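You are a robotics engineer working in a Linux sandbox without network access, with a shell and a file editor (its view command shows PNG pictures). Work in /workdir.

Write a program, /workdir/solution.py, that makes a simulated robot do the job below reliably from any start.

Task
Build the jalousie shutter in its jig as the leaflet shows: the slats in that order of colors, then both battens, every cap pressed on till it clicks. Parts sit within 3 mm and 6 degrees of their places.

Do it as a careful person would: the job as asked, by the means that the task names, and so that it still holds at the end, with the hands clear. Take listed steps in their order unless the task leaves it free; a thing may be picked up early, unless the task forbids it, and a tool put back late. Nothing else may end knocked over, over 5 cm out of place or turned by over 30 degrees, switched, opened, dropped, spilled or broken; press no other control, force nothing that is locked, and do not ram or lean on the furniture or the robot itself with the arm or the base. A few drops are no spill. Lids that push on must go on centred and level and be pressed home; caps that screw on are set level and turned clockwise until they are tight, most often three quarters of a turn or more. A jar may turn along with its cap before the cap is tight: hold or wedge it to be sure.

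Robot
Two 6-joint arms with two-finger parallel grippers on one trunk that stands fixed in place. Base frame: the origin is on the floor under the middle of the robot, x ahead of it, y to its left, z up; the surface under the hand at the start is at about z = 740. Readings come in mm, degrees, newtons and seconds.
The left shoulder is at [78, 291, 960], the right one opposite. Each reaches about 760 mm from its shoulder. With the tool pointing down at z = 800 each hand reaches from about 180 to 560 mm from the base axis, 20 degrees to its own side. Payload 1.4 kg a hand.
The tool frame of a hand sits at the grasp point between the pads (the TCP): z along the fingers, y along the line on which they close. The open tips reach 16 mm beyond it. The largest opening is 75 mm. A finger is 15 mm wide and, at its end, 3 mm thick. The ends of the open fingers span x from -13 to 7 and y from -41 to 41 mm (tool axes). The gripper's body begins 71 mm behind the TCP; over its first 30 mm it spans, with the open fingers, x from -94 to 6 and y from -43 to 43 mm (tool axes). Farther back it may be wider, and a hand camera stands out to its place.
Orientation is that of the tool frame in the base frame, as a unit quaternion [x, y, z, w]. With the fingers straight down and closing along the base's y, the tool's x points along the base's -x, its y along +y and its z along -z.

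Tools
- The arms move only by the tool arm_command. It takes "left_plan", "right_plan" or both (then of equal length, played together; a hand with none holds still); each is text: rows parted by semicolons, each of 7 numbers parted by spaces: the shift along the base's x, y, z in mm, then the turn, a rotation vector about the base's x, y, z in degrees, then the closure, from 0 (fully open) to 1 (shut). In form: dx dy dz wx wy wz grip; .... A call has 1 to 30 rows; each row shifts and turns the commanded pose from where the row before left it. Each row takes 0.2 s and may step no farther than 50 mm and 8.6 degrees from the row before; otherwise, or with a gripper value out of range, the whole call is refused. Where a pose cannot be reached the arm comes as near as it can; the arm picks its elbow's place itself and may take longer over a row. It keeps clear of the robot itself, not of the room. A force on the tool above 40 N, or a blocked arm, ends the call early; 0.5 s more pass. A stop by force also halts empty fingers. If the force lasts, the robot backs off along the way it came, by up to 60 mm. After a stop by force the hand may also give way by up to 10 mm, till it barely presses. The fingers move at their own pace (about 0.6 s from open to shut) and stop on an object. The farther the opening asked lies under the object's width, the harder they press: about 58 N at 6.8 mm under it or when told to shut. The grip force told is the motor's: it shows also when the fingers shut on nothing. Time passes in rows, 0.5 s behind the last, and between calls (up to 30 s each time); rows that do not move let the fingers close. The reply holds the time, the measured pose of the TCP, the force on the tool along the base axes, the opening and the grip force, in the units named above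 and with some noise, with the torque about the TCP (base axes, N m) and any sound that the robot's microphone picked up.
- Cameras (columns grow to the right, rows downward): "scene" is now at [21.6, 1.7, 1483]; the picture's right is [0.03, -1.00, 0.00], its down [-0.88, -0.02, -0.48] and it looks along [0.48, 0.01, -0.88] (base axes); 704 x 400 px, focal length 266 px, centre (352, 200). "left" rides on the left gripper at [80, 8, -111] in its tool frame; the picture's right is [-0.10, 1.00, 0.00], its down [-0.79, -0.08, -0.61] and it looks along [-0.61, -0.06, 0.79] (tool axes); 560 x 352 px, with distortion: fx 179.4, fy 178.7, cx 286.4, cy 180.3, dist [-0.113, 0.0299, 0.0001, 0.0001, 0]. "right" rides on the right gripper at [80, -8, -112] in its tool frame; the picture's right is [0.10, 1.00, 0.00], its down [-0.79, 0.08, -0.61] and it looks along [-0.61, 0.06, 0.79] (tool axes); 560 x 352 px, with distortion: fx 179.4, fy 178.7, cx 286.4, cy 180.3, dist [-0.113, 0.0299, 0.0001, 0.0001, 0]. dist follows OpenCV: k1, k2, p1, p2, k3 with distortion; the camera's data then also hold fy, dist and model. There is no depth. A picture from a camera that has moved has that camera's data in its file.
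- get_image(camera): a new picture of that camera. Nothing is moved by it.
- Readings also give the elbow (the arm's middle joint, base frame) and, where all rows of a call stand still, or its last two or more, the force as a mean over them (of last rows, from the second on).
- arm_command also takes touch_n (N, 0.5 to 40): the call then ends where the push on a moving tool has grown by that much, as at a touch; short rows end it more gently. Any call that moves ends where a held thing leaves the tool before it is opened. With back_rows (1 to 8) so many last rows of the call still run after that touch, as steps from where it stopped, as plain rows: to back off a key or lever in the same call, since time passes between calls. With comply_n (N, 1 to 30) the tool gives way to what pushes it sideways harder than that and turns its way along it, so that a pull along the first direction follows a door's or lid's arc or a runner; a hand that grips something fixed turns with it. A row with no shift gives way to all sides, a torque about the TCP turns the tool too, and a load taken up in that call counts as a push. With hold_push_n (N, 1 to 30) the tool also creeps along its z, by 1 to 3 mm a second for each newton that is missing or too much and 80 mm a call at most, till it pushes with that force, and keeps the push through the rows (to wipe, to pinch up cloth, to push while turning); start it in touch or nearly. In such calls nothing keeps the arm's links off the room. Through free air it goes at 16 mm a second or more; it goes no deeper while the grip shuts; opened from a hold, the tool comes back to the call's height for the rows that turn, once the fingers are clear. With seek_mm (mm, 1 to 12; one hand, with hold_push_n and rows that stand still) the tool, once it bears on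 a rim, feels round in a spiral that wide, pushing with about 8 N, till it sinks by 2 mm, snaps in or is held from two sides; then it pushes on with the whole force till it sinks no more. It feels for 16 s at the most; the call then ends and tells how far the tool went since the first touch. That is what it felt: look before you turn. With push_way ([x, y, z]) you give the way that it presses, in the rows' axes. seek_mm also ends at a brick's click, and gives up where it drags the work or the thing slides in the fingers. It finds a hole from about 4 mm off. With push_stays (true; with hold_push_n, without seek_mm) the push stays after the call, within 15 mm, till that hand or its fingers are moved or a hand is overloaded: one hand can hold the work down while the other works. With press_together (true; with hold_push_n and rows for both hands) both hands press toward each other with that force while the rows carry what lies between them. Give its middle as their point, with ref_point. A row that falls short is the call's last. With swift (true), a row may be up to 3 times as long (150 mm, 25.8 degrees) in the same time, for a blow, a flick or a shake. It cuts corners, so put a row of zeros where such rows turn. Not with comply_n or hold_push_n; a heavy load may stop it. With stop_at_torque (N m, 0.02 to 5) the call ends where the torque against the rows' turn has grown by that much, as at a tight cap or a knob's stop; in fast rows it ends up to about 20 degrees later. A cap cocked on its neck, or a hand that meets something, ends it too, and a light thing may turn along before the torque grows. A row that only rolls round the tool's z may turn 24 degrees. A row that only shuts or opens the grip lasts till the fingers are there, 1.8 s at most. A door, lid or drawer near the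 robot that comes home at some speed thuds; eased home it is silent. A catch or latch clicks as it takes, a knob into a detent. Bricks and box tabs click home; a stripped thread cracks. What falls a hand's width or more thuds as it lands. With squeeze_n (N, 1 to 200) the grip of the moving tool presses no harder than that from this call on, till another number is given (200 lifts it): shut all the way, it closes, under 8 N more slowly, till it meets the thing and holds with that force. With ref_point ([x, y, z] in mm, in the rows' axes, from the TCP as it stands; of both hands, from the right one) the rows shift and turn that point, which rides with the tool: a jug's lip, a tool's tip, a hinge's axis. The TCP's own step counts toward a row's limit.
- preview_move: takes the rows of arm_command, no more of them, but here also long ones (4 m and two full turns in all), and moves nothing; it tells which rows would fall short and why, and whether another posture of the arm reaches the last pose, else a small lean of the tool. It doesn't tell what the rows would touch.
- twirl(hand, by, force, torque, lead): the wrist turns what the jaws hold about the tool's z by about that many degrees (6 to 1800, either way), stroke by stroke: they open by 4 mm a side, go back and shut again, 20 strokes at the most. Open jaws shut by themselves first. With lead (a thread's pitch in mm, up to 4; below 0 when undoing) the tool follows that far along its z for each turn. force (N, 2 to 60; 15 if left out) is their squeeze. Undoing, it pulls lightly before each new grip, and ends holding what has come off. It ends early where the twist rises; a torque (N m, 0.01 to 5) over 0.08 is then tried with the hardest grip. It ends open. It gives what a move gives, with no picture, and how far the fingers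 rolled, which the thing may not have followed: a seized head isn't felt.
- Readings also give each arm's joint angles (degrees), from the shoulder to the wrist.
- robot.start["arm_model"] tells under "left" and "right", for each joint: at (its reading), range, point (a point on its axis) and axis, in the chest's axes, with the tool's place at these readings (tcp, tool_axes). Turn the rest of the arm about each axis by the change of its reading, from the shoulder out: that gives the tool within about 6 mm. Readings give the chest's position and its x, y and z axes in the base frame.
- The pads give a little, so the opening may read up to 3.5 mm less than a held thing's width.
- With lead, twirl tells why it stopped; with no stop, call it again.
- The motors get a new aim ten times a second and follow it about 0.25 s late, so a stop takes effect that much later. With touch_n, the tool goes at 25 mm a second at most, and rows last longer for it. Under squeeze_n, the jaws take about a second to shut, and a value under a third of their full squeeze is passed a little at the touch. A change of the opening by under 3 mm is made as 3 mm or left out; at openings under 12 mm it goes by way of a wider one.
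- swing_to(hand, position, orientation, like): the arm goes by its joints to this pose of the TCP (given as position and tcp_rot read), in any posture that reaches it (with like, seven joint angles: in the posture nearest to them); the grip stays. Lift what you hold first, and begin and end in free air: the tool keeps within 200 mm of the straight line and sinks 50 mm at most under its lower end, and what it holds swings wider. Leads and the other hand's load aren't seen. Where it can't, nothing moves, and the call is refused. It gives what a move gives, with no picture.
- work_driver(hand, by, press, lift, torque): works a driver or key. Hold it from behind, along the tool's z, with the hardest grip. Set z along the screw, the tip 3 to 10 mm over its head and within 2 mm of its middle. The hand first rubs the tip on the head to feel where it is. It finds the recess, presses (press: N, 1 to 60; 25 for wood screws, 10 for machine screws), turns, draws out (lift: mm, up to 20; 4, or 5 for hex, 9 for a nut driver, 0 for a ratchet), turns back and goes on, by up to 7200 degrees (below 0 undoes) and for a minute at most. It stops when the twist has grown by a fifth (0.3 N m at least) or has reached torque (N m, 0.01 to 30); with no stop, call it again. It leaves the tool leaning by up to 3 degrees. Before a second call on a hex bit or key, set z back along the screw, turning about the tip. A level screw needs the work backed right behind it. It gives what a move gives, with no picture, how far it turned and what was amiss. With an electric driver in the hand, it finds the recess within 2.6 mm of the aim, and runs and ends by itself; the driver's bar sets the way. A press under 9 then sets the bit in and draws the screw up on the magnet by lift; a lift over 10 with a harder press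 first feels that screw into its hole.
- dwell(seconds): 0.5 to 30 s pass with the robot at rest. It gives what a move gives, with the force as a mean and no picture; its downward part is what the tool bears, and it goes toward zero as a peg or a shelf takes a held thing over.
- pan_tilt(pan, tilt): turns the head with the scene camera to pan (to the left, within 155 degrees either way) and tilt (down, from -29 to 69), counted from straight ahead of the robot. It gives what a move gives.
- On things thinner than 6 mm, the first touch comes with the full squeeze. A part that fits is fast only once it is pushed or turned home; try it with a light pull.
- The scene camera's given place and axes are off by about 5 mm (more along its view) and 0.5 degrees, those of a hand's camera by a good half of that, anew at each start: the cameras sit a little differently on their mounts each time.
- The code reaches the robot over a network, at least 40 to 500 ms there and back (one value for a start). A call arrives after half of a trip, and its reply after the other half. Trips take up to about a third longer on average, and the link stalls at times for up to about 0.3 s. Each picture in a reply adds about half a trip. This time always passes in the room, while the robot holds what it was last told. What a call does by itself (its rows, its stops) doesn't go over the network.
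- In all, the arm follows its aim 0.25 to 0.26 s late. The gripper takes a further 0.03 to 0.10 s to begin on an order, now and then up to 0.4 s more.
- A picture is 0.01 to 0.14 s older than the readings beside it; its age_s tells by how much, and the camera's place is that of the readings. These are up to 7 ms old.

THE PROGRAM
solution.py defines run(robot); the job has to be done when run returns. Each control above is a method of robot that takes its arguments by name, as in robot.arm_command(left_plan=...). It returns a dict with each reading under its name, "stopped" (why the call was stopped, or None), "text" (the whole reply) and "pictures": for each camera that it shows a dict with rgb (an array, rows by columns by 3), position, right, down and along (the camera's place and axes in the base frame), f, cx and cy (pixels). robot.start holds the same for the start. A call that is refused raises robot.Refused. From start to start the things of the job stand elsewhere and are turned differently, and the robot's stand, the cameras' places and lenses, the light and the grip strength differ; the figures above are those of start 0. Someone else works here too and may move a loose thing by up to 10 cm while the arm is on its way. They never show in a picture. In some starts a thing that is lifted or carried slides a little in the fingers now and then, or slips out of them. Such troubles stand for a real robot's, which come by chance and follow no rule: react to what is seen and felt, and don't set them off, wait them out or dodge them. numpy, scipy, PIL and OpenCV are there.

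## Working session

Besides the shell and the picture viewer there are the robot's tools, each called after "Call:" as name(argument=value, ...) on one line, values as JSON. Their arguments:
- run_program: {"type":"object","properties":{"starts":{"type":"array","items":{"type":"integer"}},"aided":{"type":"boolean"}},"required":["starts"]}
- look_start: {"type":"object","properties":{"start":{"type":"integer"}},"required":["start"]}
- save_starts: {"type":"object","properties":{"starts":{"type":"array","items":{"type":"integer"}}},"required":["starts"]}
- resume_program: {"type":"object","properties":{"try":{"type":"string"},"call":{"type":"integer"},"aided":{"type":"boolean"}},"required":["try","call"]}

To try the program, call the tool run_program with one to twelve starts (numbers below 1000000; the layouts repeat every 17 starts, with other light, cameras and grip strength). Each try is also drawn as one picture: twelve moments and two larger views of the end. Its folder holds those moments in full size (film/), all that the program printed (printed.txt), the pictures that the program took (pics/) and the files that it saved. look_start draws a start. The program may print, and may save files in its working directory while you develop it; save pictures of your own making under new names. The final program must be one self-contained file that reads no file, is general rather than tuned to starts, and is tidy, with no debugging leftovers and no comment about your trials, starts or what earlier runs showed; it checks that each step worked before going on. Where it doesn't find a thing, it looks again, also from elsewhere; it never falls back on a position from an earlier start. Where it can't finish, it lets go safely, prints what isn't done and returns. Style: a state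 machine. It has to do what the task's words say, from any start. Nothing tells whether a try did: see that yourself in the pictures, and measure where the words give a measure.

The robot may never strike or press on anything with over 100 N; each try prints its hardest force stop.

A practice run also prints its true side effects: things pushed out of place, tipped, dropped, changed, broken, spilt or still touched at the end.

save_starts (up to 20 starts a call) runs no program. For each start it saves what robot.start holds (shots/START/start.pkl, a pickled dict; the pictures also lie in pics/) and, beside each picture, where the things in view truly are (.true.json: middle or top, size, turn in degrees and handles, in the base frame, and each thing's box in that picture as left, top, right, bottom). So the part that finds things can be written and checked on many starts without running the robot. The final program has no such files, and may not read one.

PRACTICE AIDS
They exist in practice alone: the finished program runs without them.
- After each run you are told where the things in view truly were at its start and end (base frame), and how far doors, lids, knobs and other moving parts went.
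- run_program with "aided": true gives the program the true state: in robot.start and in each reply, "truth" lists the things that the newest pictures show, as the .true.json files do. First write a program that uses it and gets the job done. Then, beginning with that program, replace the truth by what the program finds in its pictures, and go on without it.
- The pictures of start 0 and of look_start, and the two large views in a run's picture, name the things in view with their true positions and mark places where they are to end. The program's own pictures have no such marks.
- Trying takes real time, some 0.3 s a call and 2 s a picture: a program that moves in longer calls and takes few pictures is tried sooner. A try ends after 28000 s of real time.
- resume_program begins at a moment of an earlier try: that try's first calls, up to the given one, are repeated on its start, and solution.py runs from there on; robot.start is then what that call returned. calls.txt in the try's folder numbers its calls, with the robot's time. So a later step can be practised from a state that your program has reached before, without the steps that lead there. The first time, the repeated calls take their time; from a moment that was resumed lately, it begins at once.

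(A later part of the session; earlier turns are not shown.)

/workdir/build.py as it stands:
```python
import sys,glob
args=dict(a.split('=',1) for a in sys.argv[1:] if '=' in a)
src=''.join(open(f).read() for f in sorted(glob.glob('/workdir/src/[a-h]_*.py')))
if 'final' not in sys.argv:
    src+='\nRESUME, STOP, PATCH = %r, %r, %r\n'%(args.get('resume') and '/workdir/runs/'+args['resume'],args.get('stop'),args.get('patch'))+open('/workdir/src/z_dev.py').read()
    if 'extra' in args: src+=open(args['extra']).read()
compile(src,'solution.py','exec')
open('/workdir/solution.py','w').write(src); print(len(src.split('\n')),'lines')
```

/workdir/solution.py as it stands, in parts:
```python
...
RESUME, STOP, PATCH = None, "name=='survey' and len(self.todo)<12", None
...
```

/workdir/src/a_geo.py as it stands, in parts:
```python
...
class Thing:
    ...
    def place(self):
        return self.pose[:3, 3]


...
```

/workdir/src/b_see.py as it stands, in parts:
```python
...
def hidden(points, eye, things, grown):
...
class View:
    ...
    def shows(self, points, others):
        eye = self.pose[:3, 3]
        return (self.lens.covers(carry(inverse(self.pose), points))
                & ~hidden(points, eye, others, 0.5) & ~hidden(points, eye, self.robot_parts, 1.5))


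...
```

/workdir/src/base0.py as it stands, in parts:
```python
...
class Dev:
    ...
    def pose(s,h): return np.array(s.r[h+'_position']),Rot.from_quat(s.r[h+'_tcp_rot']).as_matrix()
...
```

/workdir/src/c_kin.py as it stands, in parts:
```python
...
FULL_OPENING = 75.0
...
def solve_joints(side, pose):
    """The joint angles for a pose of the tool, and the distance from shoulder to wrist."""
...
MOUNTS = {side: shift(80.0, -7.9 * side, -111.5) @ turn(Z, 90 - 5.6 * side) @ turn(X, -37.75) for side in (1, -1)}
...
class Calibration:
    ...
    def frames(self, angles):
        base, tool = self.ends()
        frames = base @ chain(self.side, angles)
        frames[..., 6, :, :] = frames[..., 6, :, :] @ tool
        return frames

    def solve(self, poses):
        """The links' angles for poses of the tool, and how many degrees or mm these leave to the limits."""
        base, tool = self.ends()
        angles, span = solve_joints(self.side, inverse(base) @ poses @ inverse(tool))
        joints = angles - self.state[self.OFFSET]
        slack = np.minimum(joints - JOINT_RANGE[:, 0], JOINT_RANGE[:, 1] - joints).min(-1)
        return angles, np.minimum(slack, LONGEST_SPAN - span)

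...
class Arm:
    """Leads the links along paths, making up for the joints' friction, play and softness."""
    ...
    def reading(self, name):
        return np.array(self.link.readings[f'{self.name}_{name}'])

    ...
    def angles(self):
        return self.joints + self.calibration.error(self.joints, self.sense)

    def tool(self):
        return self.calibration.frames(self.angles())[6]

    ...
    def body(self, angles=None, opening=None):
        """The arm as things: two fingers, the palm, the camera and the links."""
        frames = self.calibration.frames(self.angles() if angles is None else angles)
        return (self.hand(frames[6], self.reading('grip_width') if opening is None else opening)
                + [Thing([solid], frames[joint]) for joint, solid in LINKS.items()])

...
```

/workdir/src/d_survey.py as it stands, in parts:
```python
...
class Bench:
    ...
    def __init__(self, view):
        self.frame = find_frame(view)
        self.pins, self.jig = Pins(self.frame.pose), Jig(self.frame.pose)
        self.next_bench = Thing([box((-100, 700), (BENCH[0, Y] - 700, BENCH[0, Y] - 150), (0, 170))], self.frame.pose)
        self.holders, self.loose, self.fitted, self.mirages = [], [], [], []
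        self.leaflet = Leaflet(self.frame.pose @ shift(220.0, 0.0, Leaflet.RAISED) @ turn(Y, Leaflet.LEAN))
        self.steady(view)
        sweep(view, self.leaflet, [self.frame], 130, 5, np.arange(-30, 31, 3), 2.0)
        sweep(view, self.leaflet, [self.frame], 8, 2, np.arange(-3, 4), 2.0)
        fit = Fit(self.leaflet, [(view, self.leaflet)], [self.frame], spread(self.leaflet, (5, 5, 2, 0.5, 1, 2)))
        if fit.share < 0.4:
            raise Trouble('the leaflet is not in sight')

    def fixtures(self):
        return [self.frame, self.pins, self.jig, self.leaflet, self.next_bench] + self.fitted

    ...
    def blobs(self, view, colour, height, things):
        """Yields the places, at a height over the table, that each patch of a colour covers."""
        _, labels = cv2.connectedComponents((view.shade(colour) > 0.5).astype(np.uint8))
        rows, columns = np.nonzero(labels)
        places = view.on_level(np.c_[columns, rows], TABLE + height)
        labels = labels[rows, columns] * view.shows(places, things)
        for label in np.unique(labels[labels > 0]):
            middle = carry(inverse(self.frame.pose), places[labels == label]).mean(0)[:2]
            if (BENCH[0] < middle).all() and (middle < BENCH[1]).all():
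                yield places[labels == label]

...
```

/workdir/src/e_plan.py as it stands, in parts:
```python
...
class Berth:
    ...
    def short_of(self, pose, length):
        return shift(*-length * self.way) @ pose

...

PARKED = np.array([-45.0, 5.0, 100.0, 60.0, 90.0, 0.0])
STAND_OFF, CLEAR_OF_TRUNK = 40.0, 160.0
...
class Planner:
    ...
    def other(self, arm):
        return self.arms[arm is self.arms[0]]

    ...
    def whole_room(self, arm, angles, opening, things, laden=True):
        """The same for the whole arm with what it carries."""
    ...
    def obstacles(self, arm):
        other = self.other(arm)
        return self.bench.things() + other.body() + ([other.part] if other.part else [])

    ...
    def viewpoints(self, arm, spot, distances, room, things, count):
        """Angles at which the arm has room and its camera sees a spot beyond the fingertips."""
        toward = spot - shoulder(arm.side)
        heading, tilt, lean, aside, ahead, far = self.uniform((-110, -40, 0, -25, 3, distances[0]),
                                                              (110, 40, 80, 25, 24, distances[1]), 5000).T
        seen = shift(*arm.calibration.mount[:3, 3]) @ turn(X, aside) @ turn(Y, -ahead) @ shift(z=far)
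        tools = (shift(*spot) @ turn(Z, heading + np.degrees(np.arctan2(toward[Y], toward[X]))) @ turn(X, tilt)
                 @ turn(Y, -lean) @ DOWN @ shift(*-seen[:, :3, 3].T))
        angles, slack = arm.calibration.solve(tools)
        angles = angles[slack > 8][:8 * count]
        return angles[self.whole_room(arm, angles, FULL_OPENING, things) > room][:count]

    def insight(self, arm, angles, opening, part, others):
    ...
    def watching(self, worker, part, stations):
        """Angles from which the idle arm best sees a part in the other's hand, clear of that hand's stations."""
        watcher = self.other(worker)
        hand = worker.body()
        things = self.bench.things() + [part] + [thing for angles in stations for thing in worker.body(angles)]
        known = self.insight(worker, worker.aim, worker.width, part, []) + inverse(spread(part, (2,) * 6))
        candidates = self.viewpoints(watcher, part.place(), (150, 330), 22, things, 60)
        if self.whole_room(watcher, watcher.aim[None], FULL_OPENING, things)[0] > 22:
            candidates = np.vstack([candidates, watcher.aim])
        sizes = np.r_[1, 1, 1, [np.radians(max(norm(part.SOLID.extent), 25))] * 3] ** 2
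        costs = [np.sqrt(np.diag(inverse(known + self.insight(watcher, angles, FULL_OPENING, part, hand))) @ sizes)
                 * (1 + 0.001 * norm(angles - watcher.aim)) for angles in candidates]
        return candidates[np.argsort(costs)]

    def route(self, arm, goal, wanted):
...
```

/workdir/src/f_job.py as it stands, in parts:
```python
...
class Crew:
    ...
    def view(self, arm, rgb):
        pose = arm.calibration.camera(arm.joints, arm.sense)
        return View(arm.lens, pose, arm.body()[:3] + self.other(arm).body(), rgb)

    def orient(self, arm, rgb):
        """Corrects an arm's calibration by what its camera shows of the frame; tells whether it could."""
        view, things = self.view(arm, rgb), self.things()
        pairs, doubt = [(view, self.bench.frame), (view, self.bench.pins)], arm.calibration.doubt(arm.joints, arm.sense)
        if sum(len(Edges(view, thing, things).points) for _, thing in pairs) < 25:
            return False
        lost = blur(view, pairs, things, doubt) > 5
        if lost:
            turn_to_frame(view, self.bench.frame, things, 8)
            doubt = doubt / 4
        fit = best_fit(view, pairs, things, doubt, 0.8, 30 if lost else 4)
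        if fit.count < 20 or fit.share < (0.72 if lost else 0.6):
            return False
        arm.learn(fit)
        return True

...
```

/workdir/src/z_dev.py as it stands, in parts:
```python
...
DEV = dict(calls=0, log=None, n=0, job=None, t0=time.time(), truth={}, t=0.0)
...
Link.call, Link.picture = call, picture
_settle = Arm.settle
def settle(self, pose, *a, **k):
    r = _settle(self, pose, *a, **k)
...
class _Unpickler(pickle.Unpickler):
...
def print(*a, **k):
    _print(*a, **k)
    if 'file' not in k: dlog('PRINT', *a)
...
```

View /workdir/runs/009_start0/film.png

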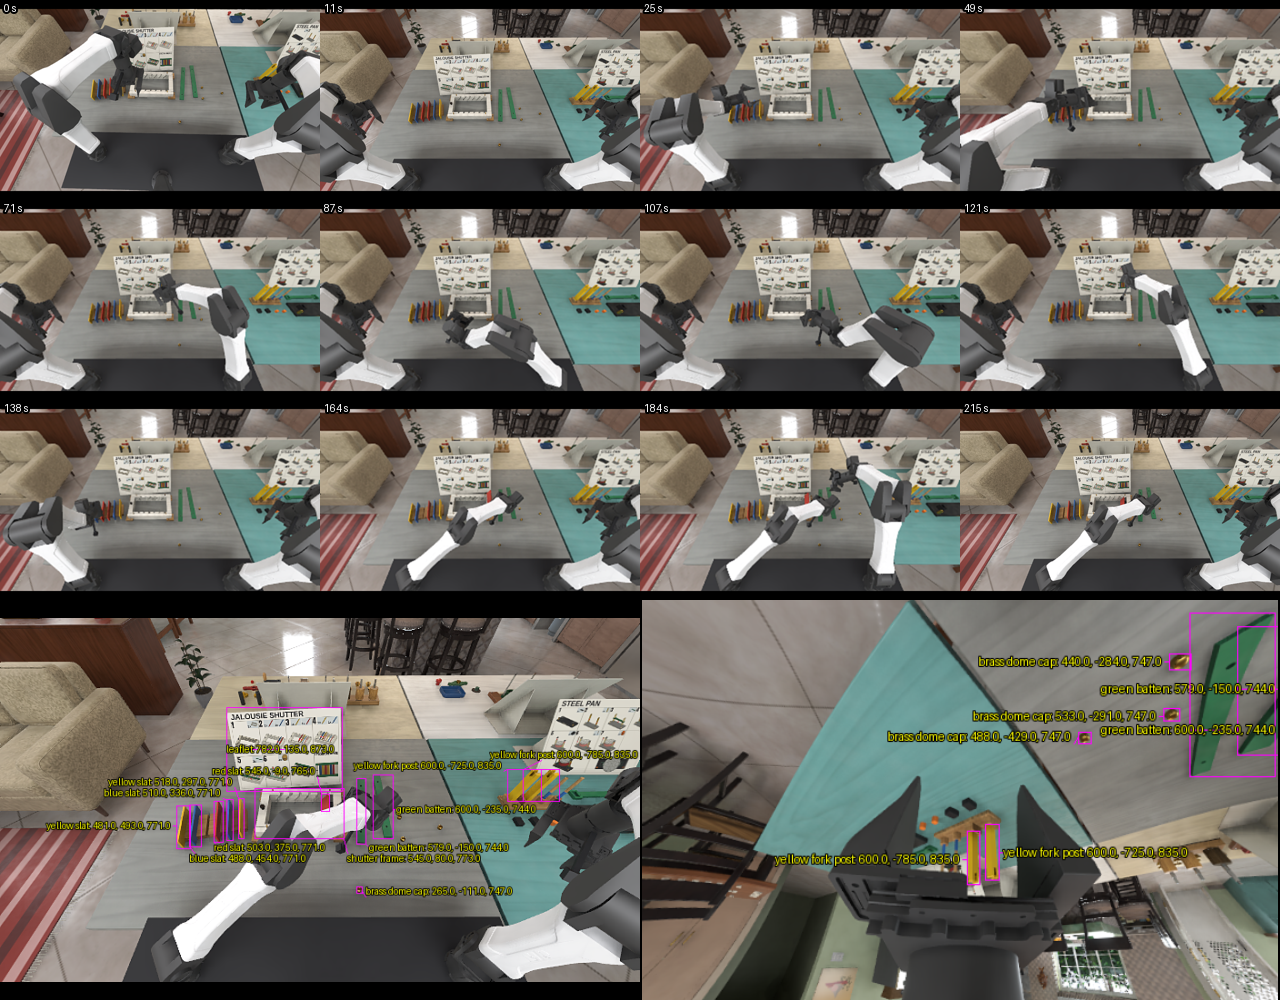

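View /workdir/runs/009_start0/ov/f033.jpg

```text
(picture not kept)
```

View /workdir/runs/009_start0/ov/f031.jpg

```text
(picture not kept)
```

```bash
cd /workdir && ls runs/009_start0/ck && tail -3 runs/009_start0/calls.txt && sed -i 's/fit.share < (0.72 if lost else 0.6)/fit.share < (0.72 if lost else 0.45)/' src/f_job.py && python3 build.py resume=009_start0/ck/85.pkl
```

```text
0.pkl
44.pkl
46.pkl
48.pkl
6.pkl
60.pkl
68.pkl
82.pkl
85.pkl
83 206.3 s get_image
84 206.9 s get_image
85 214.4 s arm_command
1865 lines
```

Call:
resume_program(try="009_start0", call=85, aided=true)

```text
start 0: the program ran to its end; ended at 365 s after 65 calls; force stops 0; side effects: jal slat1 is still touched; picture: runs/010_start0/film.png
truly, at the start (base frame, mm): blue slat middle [510.0, 336.0, 771.0], turned -79.0 degrees; yellow slat middle [481.0, 493.0, 771.0], turned -79.0 degrees; red slat middle [503.0, 375.0, 771.0], turned -79.0 degrees; yellow slat middle [518.0, 297.0, 771.0], turned -79.0 degrees; blue slat middle [488.0, 454.0, 771.0], turned -79.0 degrees; red slat middle [495.0, 415.0, 771.0], turned -79.0 degrees; green batten middle [579.0, -150.0, 744.0], turned -6.0 degrees; green batten middle [600.0, -235.0, 744.0], turned 0.0 degrees; brass dome cap middle [488.0, -429.0, 747.0], turned -158.0 degrees; brass dome cap middle [440.0, -284.0, 747.0], turned 88.0 degrees; brass dome cap middle [265.0, -111.0, 747.0], turned -110.0 degrees; brass dome cap middle [533.0, -291.0, 747.0], turned -156.0 degrees; shutter frame middle [545.0, 80.0, 773.0], turned -90.0 degrees; slat holder middle [499.0, 395.0, 751.0], turned -79.0 degrees
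truly, at the end (base frame, mm): blue slat middle [510.0, 336.0, 771.0], turned -79.0 degrees; yellow slat middle [542.0, 19.0, 824.0], turned -89.0 degrees; red slat middle [503.0, 375.0, 771.0], turned -79.0 degrees; yellow slat middle [518.0, 297.0, 771.0], turned -79.0 degrees; red slat middle [545.0, -9.0, 765.0], turned -90.0 degrees; green batten middle [579.0, -150.0, 744.0], turned -6.0 degrees; green batten middle [600.0, -235.0, 744.0], turned 0.0 degrees; brass dome cap middle [488.0, -429.0, 747.0], turned -158.0 degrees; brass dome cap middle [440.0, -284.0, 747.0], turned 88.0 degrees; brass dome cap middle [265.0, -111.0, 747.0], turned -110.0 degrees; brass dome cap middle [533.0, -291.0, 747.0], turned -156.0 degrees; shutter frame middle [545.0, 80.0, 773.0], turned -90.0 degrees; leaflet middle [782.0, 135.0, 873.0], turned -85.0 degrees; slat holder middle [499.0, 395.0, 751.0], turned -79.0 degrees; yellow fork post middle [600.0, -725.0, 835.0], turned -90.0 degrees; yellow fork post middle [600.0, -785.0, 835.0], turned -90.0 degrees
present: the right arm finds no free way
not done: slat 3, slat 4, slat 5, slat 6, the far batten, the near batten, cap 1, cap 2, cap 3, cap 4
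real 250 s, robot 365 s, calls 150
```

```bash
cd /workdir && cat > lg.sh <<'E'
#!/bin/bash
# lg.sh RUN [from-call] [to-call]
grep -v "call arm_command.*w [0-9.]*  *$" runs/$1/dev.txt | grep -v "  picture" | awk -v a=${2:-0} -v b=${3:-99999} '{n=substr($1,2)+0; if(substr($1,1,1)!="["||(n>=a&&n<=b))print}' | sed 's/  */ /g; s/\[ /[/g' | cut -c1-200
E
chmod +x lg.sh; ./lg.sh 010_start0
```

```text
[85 0s/128s] STATE survey slat 1 left
[88 222s/132s] f040 Frame n=266 share=0.95 [(266, 279)] moved [-4.17 -1.76 10.42 -0.06 0.12 0.03] sd [2.17 3.09 2.33 0.19 0.18 0.14]
[88 222s/134s] stock re[-42, 297, 31] ye[-65, 415, 31] bl[-57, 375, 31] bl[-34, 258, 31] ye[-26, 219, 31] re[8, -104, 31] gr[57, -315, 4] gr[36, -230, 4] br[-55, -510, 6] br[-282, -191, 6] br[-12, -37
[88 222s/134s] STATE choose slat 1 left
[88 222s/135s] chose left [491. 447. 771.] pad [0. 0. 14.] z [0.82 0. -0.57] cost [4.26]
[88 222s/135s] STATE pick slat 2 left
[90 229s/138s] f041 Frame n=54 share=0.93 [(33, 37), (20, 21)] moved [0.31 -0.16 0.28 -0.01 -0.08 -0.04] sd [0.63 0.49 0.39 0.14 0.09 0.09]
[90 229s/138s] f042 Slat n=34 share=0.85 [(34, 40)] moved [-1.14 -0.51 -0.81 -0.11 -0.15 -0.31] sd [1.28 0.25 0.73 0.28 0.28 0.16]
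[90 229s/138s] locate True [-50.4 374.9 30.2] truth err [6.6 0.9 -0.8]
[94 239s/143s] settled left [-0.6 0.02 -0.08 0.06 0.17 0.03] q [-22. 27. 132. -35. 81. -5.]
[95 239s/144s] f043 Slat n=38 share=0.81 [(38, 47)] moved [-0.87 -0.51 -0.79 0.04 -0.12 -0.42] sd [0.65 0.18 0.51 0.24 0.27 0.15]
[95 239s/144s] locate True [-52.3 374.4 29.4] truth err [4.7 0.4 -1.6]
[97 244s/146s] settled left [-0.18 -0.41 -0. 0.07 -0.07 -0.05] q [-23. 31. 133. -40. 81. -5.]
[99 249s/150s] line end left [2.28 -0.11 1.47 0.1 -0.67 -0.21]
[99 249s/150s] STATE carry slat 2 left
[99 249s/150s] STATE present slat 2 left
[103 262s/160s] settled left [-0.23 -0.93 -0.75 0.12 0.13 0.06] q [48. 64. 54. 29. 146. 14.]
[105 268s/166s] f044 Frame n=122 share=0.97 [(83, 84), (39, 42)] moved [0.4 0.53 0.33 -0.01 -0.08 0.02] sd [0.43 0.56 0.46 0.1 0.1 0.09]
[106 268s/167s] f045 Frame n=181 share=0.91 [(148, 149), (33, 50)] moved [-0.21 -0.02 -0.38 0.05 0.01 -0.03] sd [0.11 0.12 0.23 0.04 0.07 0.04]
[106 268s/168s] f046 Slat n=73 share=0.74 [(37, 51), (36, 47)] moved [-3.59 -2.16 2.15 1.64 0.32 0.34] sd [0.29 0.29 0.22 0.44 0.21 0.22]
[106 268s/168s] locate True [-3.7 -93.9 79.8] truth err [0.3 0.1 -0.2] in berth axes [-3.7 -1.6 66.88 1.84 0.62 -0.03]
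[106 268s/168s] STATE insert slat 2 left
[109 277s/176s] settled left [0.08 -0.07 0.53 -0.08 0.11 -0.31] q [47. 62. 61. 21. 145. 13.]
[110 277s/177s] f047 Frame n=111 share=0.96 [(74, 74), (37, 42)] moved [-0.01 0.18 -0.04 -0.02 0.01 0.01] sd [0.4 0.44 0.43 0.09 0.08 0.08]
[111 277s/178s] f048 Frame n=183 share=0.92 [(148, 150), (35, 48)] moved [-0.01 -0.09 -0.34 0.02 -0. -0.03] sd [0.1 0.12 0.2 0.04 0.07 0.04]
[111 277s/179s] f049 Slat n=67 share=0.78 [(29, 39), (38, 47)] moved [-0.18 0.66 -0.23 -1.41 0.45 0.12] sd [0.28 0.23 0.22 0.32 0.2 0.19]
[111 277s/179s] locate True [0.2 -85.1 71. ] truth err [0.2 -0.1 -0. ] in berth axes [0.16 0.55 54.64 -1.4 0.36 -0.5 ]
[114 287s/186s] settled left [-0.83 0.03 -0.3 -0.21 -0.18 -0.04] q [47. 62. 61. 21. 146. 12.]
[115 287s/187s] f050 Frame n=110 share=0.96 [(73, 73), (37, 42)] moved [-0.04 0.12 -0.01 -0. 0. 0.01] sd [0.39 0.39 0.41 0.09 0.06 0.08]
[116 287s/188s] f051 Frame n=180 share=0.90 [(145, 150), (35, 50)] moved [-0.2 -0.12 -0.26 0.04 0. -0.04] sd [0.11 0.11 0.19 0.04 0.07 0.04]
[116 287s/188s] f052 Slat n=60 share=0.80 [(24, 28), (36, 47)] moved [0.04 -0.01 0.16 -0.15 -0.08 -0.03] sd [0.29 0.23 0.22 0.33 0.2 0.19]
[116 287s/188s] locate True [-0.5 -85.8 70.5] truth err [0.5 0.2 -0.5] in berth axes [-0.5 -0.27 54.66 -0.28 -0.21 0.04]
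[117 291s/191s] settled left [0.23 -0.19 -0.2 -0.09 -0.01 -0.02] q [47. 63. 60. 22. 146. 12.]
[118 291s/191s] f053 Frame n=110 share=0.96 [(72, 72), (38, 42)] moved [-0.02 0.09 -0.03 -0. 0.01 0.01] sd [0.38 0.35 0.4 0.09 0.06 0.07]
[119 291s/192s] f054 Frame n=181 share=0.91 [(145, 149), (36, 50)] moved [0.12 -0.06 -0.25 -0.02 -0.03 0.01] sd [0.1 0.11 0.18 0.04 0.06 0.04]
[119 291s/193s] f055 Slat n=64 share=0.83 [(25, 30), (39, 47)] moved [-0.07 0.22 -0.38 -0.07 -0.4 -0.34] sd [0.33 0.25 0.22 0.36 0.21 0.19]
[119 291s/193s] locate True [0.4 -85.6 70.3] truth err [0.4 0.4 -0.7] in berth axes [0.45 -0.23 54.35 -0.14 -0.52 -0.07]
[122 300s/200s] settled left [-0.08 -0.7 -0.22 0.24 0.06 0.05] q [47. 64. 57. 24. 146. 13.]
[123 300s/201s] f056 Frame n=110 share=0.96 [(72, 72), (38, 42)] moved [-0.02 0.1 0. -0. 0. 0.01] sd [0.38 0.33 0.38 0.08 0.05 0.07]
[124 300s/202s] f057 Frame n=185 share=0.92 [(149, 151), (36, 50)] moved [-0.08 0. -0.15 0.03 -0. -0.01] sd [0.11 0.11 0.19 0.04 0.07 0.04]
[124 300s/202s] f058 Slat n=65 share=0.81 [(27, 33), (38, 47)] moved [0.05 0.09 -0.02 -0.09 -0.01 0.1 ] sd [0.31 0.24 0.21 0.33 0.21 0.2 ]
[124 300s/202s] locate True [0.1 -86.4 70.7] truth err [1.1 0.6 -0.3] in berth axes [0.06 -0.69 55.12 0.15 0.08 -0.02]
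[125 304s/204s] line end left [0.26 0.32 0.24 -0.21 -0.14 0.02]
[126 304s/205s] f059 Frame n=110 share=0.96 [(72, 72), (38, 42)] moved [-0.02 0.08 0.02 -0.01 0.01 0. ] sd [0.37 0.31 0.37 0.08 0.05 0.07]
[127 304s/206s] f060 Frame n=179 share=0.93 [(148, 149), (31, 44)] moved [0.03 -0.19 -0.07 -0.01 -0.01 -0.03] sd [0.11 0.11 0.16 0.04 0.06 0.04]
[127 304s/206s] f061 Slat n=59 share=0.92 [(23, 24), (36, 40)] moved [-0.2 0.15 -0.31 -0.19 -0.09 -0.18] sd [0.41 0.27 0.24 0.38 0.22 0.23]
[127 304s/206s] locate True [0.5 -78.4 61.1] truth err [0.5 0.6 -0.9] in berth axes [0.51 0.4 42.74 -0.4 -0.28 -0.09]
[128 308s/210s] line end left [-0.94 0.12 0.03 -0.2 -0.23 -0.36]
[130 312s/212s] line end left [-0.78 -0.93 1.74 -0.05 0.02 -0.02]
[130 312s/212s] STATE check slat 2 left
[131 312s/213s] f062 Frame n=187 share=0.85 [(139, 154), (48, 65)] moved [0.28 0.31 -0.01 0.01 -0.05 0.09] sd [0.09 0.11 0.21 0.04 0.06 0.04]
[132 312s/214s] f063 Frame n=140 share=0.86 [(78, 78), (62, 84)] moved [-0.02 0.06 -0. -0.01 0.01 0. ] sd [0.34 0.29 0.35 0.08 0.05 0.06]
[132 312s/214s] f064 Slat n=34 share=0.97 [(34, 35), (0, 0)] moved [-0. 0.5 0.21 0.17 -0.04 0.05] sd [1. 0.9 1.64 0.43 0.87 0.46]
[132 312s/214s] locate True [-0. -53.7 26.1] truth err [-0. -0.7 1.1] in berth axes [-0. 0.53 -0.12 0.17 -0.01 0.06]
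[133 318s/217s] STATE survey slat 2 left
[135 325s/221s] f065 Frame n=252 share=0.95 [(252, 266)] moved [-4.11 -1.63 10.41 -0.08 0.12 0.04] sd [2.19 3.1 2.35 0.2 0.18 0.14]
[135 325s/223s] stock re[-42, 297, 31] ye[-66, 414, 31] bl[-34, 257, 31] ye[-26, 218, 31] re[-13, -105, 31] bl[-15, -65, 31] gr[56, -315, 4] gr[35, -230, 4] br[-282, -192, 6] br[-55, -510, 6] br[-11, 
[135 325s/223s] STATE choose slat 2 left
[135 325s/223s] chose left [482. 486. 771.] pad [12. 0. 14.] z [0.77 0. -0.64] cost [3.32]
[135 325s/223s] STATE pick slat 3 left
[137 331s/227s] f066 Frame n=46 share=0.94 [(25, 28), (21, 21)] moved [0.35 -0.3 0.23 -0.03 -0.06 -0.05] sd [0.7 0.54 0.46 0.14 0.1 0.1 ]
[137 331s/227s] f067 Slat n=36 share=0.92 [(36, 39)] moved [-0.13 -0.32 -0.24 -0.07 -0.01 -1.1 ] sd [1.4 0.29 0.74 0.28 0.29 0.13]
[137 331s/227s] locate True [-57.7 413.9 30.8] truth err [6.3 0.9 -0.2]
[141 342s/231s] settled left [-1.02 -0.34 -0.85 -0.12 0.16 0.11] q [-28. 30. 122. -21. 78. -10.]
[142 342s/233s] f068 Slat n=35 share=0.80 [(35, 44)] moved [3.27 1.06 -1.86 0.07 0.32 0.7 ] sd [1.16 0.24 0.68 0.25 0.28 0.18]
[142 342s/233s] locate True [-58.4 413.9 28.9] truth err [5.6 0.9 -2.1]
[144 347s/235s] settled left [-0.4 0.21 0.04 0.19 0. -0.03] q [-28. 33. 122. -25. 78. -10.]
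[146 352s/239s] line end left [-0.1 -1.26 1.97 0.08 -0.23 -0.05]
[146 352s/239s] STATE carry slat 3 left
[146 352s/239s] STATE present slat 3 left
[150 365s/249s] settled left [1.57 -3.25 3.62 -0.64 -0.69 0.06] q [44. 63. 54. 33. 143. 15.]
[150 365s/250s] PRINT present: the right arm finds no free way
[150 365s/250s] STATE recover slat 3 left
[150 365s/250s] STATE give_up slat 3 left
[150 365s/250s] PRINT not done: slat 3, slat 4, slat 5, slat 6, the far batten, the near batten, cap 1, cap 2, cap 3, cap 4
```

```bash
cd /workdir && tail -12 runs/010_start0/dev.txt | cut -c1-220; ls runs/010_start0 runs/010_start0/film
```

```text
[146 352s/239s]     line end left [-0.1  -1.26  1.97  0.08 -0.23 -0.05]
[146 352s/239s] STATE carry slat 3 left
[146 352s/239s] STATE present slat 3 left
[147 358s/244s]       call arm_command left 25  F [-8.7, 11.3, 0.2] w 5.9  
[148 360s/246s]       call arm_command left 8  F [2.7, -3.5, -3.6] w 5.9  
[149 362s/248s]       call arm_command left 9  F [7.1, -11.9, -1.9] w 5.9  
[150 365s/249s]       call arm_command left 9  F [10.4, -11.1, -1.9] w 5.9  
[150 365s/249s]     settled left [ 1.57 -3.25  3.62 -0.64 -0.69  0.06] q [ 44.  63.  54.  33. 143.  15.]
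[150 365s/250s] PRINT present: the right arm finds no free way
[150 365s/250s] STATE recover slat 3 left
[150 365s/250s] STATE give_up slat 3 left
[150 365s/250s] PRINT not done: slat 3, slat 4, slat 5, slat 6, the far batten, the near batten, cap 1, cap 2, cap 3, cap 4
runs/010_start0:
calls.txt
ck
dev.txt
film
film.png
ov
pics
printed.txt
solution.py

runs/010_start0/film:
00_0s.png
01_20s.png
02_49s.png
03_71s.png
04_99s.png
05_121s.png
06_151s.png
07_184s.png
08_222s.png
09_262s.png
10_325s.png
11_365s.png
```

View /workdir/runs/010_start0/film.png

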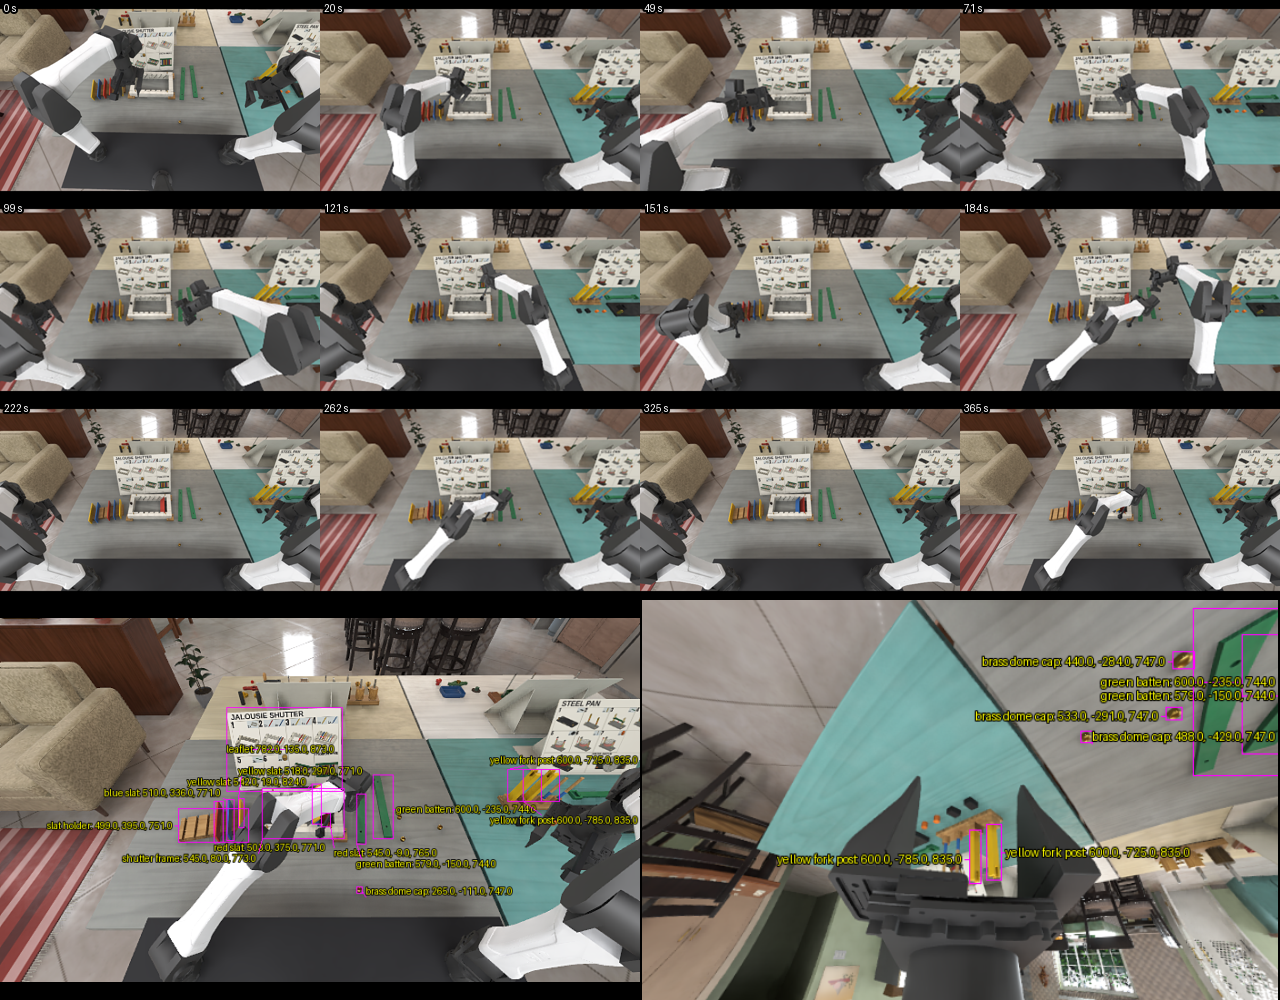

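```bash
cd /workdir && grep "call arm" runs/010_start0/dev.txt | awk '{n=substr($1,2)+0; if(n>=99&&n<=122)print}' | sed 's/  */ /g' | cut -c1-100
cat > tmp/ck.py <<'E'
import sys,os
os.environ.setdefault('OMP_NUM_THREADS','1')
from common import *
def load_all(run=None):
    src=''.join(open(f).read() for f in sorted(glob.glob('/workdir/src/[a-h]_*.py')))
    return src+"\nRESUME=STOP=PATCH=None\n"+open('/workdir/src/z_dev.py').read()
exec(load_all())
DEV['log']=sys.stdout; DEV['robot']=None
def ck(run,call):
    job,_,DEV['F']=_Unpickler(open(f'/workdir/runs/{run}/ck/{call}.pkl','rb')).load(); DEV['job']=job
    return job
E
cd tmp && cat > t15.py <<'E'
exec(open('ck.py').read())
job=ck('010_start0',150); crew=job.crew; arm=job.arm; pl=crew.planner; berth=job.berth
print(arm.bias,arm.friction,arm.sense,arm.aim-arm.angles())
stations = [berth.short_of(job.target, length) @ arm.grip for length in (berth.entry + 25, job.release)]
c=pl.watching(arm,job.part,arm.calibration.solve(np.array(stations))[0]); print(len(c))
print(arm.tool()[:3,3]-crew.bench.frame.place(), (arm.tool()@MOUNTS[-1])[:3,3]-crew.bench.frame.place())
w=crew.other(arm); print(w.aim, pl.whole_room(w,w.aim[None],75.,pl.obstacles(w)))
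print(pl.whole_room(arm,arm.aim[None],7.,crew.bench.fixtures()))
E
python3 t15.py
```

```text
[99 249s/150s] call arm_command left 9 F [5.3, 1.9, -4.6] w 5.9 
[100 255s/155s] call arm_command left 26 F [-7.1, 11.2, 0.3] w 5.9 
[101 257s/157s] call arm_command left 8 F [4.0, -6.4, -2.7] w 5.9 
[102 260s/158s] call arm_command left 9 F [6.7, -10.4, -2.6] w 5.9 
[103 262s/160s] call arm_command left 9 F [5.1, -10.0, -3.1] w 5.9 
[104 268s/165s] call arm_command right 22 F [-1.3, 0.5, 2.3] w 75.0 
[107 272s/172s] call arm_command left 9 F [6.8, -10.2, -2.8] w 5.9 
[108 275s/174s] call arm_command left 9 F [6.9, -10.0, -2.5] w 5.9 
[109 277s/176s] call arm_command left 9 F [6.0, -9.9, -3.0] w 5.9 
[112 282s/182s] call arm_command left 9 F [6.7, -11.0, -2.8] w 5.9 
[113 284s/184s] call arm_command left 9 F [6.9, -11.0, -3.3] w 5.9 
[114 287s/186s] call arm_command left 9 F [7.9, -11.8, -3.7] w 5.9 
[117 291s/191s] call arm_command left 9 F [7.7, -11.3, -3.5] w 5.9 
[120 295s/195s] call arm_command left 9 F [7.5, -12.0, -3.2] w 5.9 
[121 297s/198s] call arm_command left 9 F [2.6, -3.9, -2.8] w 5.9 
[122 300s/200s] call arm_command left 9 F [7.5, -11.2, -2.6] w 5.9 
[-0.49 -0.26  0.71 -1.33 -0.13 -0.51] [0.07 0.46 0.36 0.61 0.67 0.33] [-1. -1.  1. -1. -1. -1.] [-0.14 -0.03  0.73  0.01 -0.11 -0.28]
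[0 0s/0s] PRINT [-0.49 -0.26  0.71 -1.33 -0.13 -0.51] [0.07 0.46 0.36 0.61 0.67 0.33] [-1. -1.  1. -1. -1. -1.] [-0.14 -0.03  0.73  0.01 -0.11 -0.28]
1
[0 0s/0s] PRINT 1
[  5.91 -71.27 100.69] [-131.07  -71.26  112.08]
[0 0s/0s] PRINT [  5.91 -71.27 100.69] [-131.07  -71.26  112.08]
[-45.   5. 100.  60.  90.   0.] [12.34]
[0 0s/0s] PRINT [-45.   5. 100.  60.  90.   0.] [12.34]
[10.48]
[0 0s/0s] PRINT [10.48]
```

```bash
cd /workdir && python3 - <<'E'
s=open('src/z_dev.py').read()
s=s.replace("_settle = Arm.settle\n","""_send = Arm.send
def send(self, orders, **k):
    before = self.joints
    r = _send(self, orders, **k)
    with open('moves.pkl', 'ab') as f:
        pickle.dump(dict(call=DEV['calls'], name=self.name, state=DEV['job'].state.__name__, orders=solve_joints(self.side, np.array(orders))[0], before=before, joints=self.joints, sense=self.sense, held=self.part is not None, read=self.reading('joint angles'), force=self.reading('force')), f)
    return r
Arm.send = send
_settle = Arm.settle
""")
open('src/z_dev.py','w').write(s)
s=open('tmp/ck.py').read()
s=s.replace("DEV['log']=sys.stdout;","print=_print; DEV['log']=sys.stdout;")
open('tmp/ck.py','w').write(s)
E
cd tmp && cat > t15.py <<'E'
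exec(open('ck.py').read())
job=ck('010_start0',150); crew=job.crew; arm=job.arm; pl=crew.planner; berth=job.berth
stations = [berth.short_of(job.target, length) @ arm.grip for length in (berth.entry + 25, job.release)]
st=arm.calibration.solve(np.array(stations))[0]
w=crew.other(arm)
things=crew.bench.things()+[job.part]+[t for a in st for t in arm.body(a)]
for d in ((150,330),(250,420)):
    A=pl.viewpoints(w,job.part.place(),d,-1e3,things,2000); print(len(A))
    for nm,th in (('all',things),('none',[]),('next',[crew.bench.next_bench]),('leaf',[crew.bench.leaflet]),('frame',[crew.bench.frame]),('arm',[t for a in st for t in arm.body(a)])):
        t0=time.time(); r=pl.whole_room(w,A,75.,th); print(nm,(r>22).mean().round(2),(r>12).mean().round(2),round(time.time()-t0,2))
for t in arm.body(st[0]): print((pl.whole_room(w,A,75.,[t])>22).mean())
print(pl.whole_room(w,PARKED[None],75.,[crew.bench.next_bench]), w.calibration.frames(PARKED)[:,:3,3], crew.bench.frame.place())
E
python3 t15.py
```

```text
1849
all 0.0 0.01 0.51
none 0.99 0.99 0.03
next 0.99 0.99 0.03
leaf 0.99 0.99 0.03
frame 0.96 0.98 0.05
arm 0.0 0.01 0.41
1613
all 0.08 0.11 0.35
none 0.91 0.93 0.03
next 0.91 0.93 0.02
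leaf 0.91 0.93 0.03
frame 0.91 0.93 0.04
arm 0.08 0.11 0.23
0.8301301921884687
0.8189708617482951
0.38871667699938006
0.6807191568505889
0.759454432734036
0.19280843149411037
0.18412895226286422
[12.34] [[  55.87 -313.03  958.31]
 [  70.09 -327.09  958.58]
 [  82.59 -342.24 1221.84]
 [ 261.91 -519.63 1219.71]
 [ 276.57 -533.38 1148.49]
 [ 276.57 -533.38 1148.49]
 [ 279.81 -534.71  976.74]] [549.16  71.54 740.  ]
```

```bash
cd /workdir && python3 - <<'E'
s=open('src/e_plan.py').read()
s=s.replace("""(110, 40, 80, 25, 24, distances[1]), 5000).T""","""(110, 40, 80, 35, 26, distances[1]), 8000).T""").replace("(-110, -40, 0, -25, 3, distances[0])","(-110, -40, 0, -35, 3, distances[0])")
s=s.replace("""        angles = angles[slack > 8][:8 * count]
        return angles[self.whole_room(arm, angles, FULL_OPENING, things) > room][:count]
""","""        angles, found = angles[slack > 8], np.zeros((0, 6))
        for some in np.array_split(angles, len(angles) // 300 + 1):
            if len(found) < count:
                found = np.vstack([found, some[self.whole_room(arm, some, FULL_OPENING, things) > room]])
        return found[:count]
""")
s=s.replace("part.place(), (150, 330), 22, things, 60)","part.place(), (150, 400), 20, things, 60)")
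s=s.replace("""        if self.whole_room(watcher, watcher.aim[None], FULL_OPENING, things)[0] > 22:
            candidates = np.vstack([candidates, watcher.aim])
""","""        if self.whole_room(watcher, watcher.aim[None], FULL_OPENING, things)[0] > 20:
            candidates = np.vstack([candidates, watcher.aim])
""")
s=s.replace("        return candidates[np.argsort(costs)]\n","        return np.vstack([candidates[np.argsort(costs)], PARKED])\n")
s=s.replace("PARKED = np.array([-45.0, 5.0, 100.0, 60.0, 90.0, 0.0])","PARKED = np.array([-45.0, 2.0, 98.0, 65.0, 90.0, 0.0])")
open('src/e_plan.py','w').write(s)
s=open('src/d_survey.py').read()
s=s.replace("labels = labels[rows, columns] * view.shows(places, things)","labels = labels[rows, columns] * (view.shows(places, things) & ~hidden(places, view.pose[:3, 3], self.fitted, 5))")
s=s.replace("BENCH[0, Y] - 150), (0, 170))]","BENCH[0, Y] - 150), (0, 180))]")
open('src/d_survey.py','w').write(s)
E
python3 build.py resume=010_start0/ck/133.pkl
```

```text
1876 lines
```

Call:
resume_program(try="010_start0", call=133, aided=true)

```text
start 0: the program ran to its end; ended at 753 s after 195 calls; force stops 0; side effects: none; picture: runs/011_start0/film.png
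truly, at the start (base frame, mm): blue slat middle [510.0, 336.0, 771.0], turned -79.0 degrees; yellow slat middle [481.0, 493.0, 771.0], turned -79.0 degrees; red slat middle [503.0, 375.0, 771.0], turned -79.0 degrees; yellow slat middle [518.0, 297.0, 771.0], turned -79.0 degrees; blue slat middle [488.0, 454.0, 771.0], turned -79.0 degrees; red slat middle [495.0, 415.0, 771.0], turned -79.0 degrees; green batten middle [579.0, -150.0, 744.0], turned -6.0 degrees; green batten middle [600.0, -235.0, 744.0], turned 0.0 degrees; brass dome cap middle [488.0, -429.0, 747.0], turned -158.0 degrees; brass dome cap middle [440.0, -284.0, 747.0], turned 88.0 degrees; brass dome cap middle [265.0, -111.0, 747.0], turned -110.0 degrees; brass dome cap middle [533.0, -291.0, 747.0], turned -156.0 degrees; shutter frame middle [545.0, 80.0, 773.0], turned -90.0 degrees; slat holder middle [499.0, 395.0, 751.0], turned -79.0 degrees
truly, at the end (base frame, mm): blue slat middle [545.0, 171.0, 765.0], turned -90.0 degrees; yellow slat middle [544.0, 63.0, 765.0], turned -90.0 degrees; red slat middle [544.0, 99.0, 765.0], turned -90.0 degrees; yellow slat middle [545.0, 134.0, 765.0], turned -90.0 degrees; blue slat middle [545.0, 27.0, 765.0], turned -90.0 degrees; red slat middle [544.0, -9.0, 765.0], turned -90.0 degrees; green batten middle [579.0, -150.0, 744.0], turned -6.0 degrees; green batten middle [600.0, -235.0, 744.0], turned 0.0 degrees; brass dome cap middle [265.0, -111.0, 747.0], turned -110.0 degrees; brass dome cap middle [533.0, -291.0, 747.0], turned -156.0 degrees; shutter frame middle [545.0, 80.0, 773.0], turned -90.0 degrees; slat holder middle [499.0, 395.0, 751.0], turned -79.0 degrees; leaflet middle [782.0, 135.0, 873.0], turned -85.0 degrees
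pick: the part is no longer in its place
not done: the far batten, the near batten, cap 1, cap 2, cap 3, cap 4
real 480 s, robot 752 s, calls 328
```

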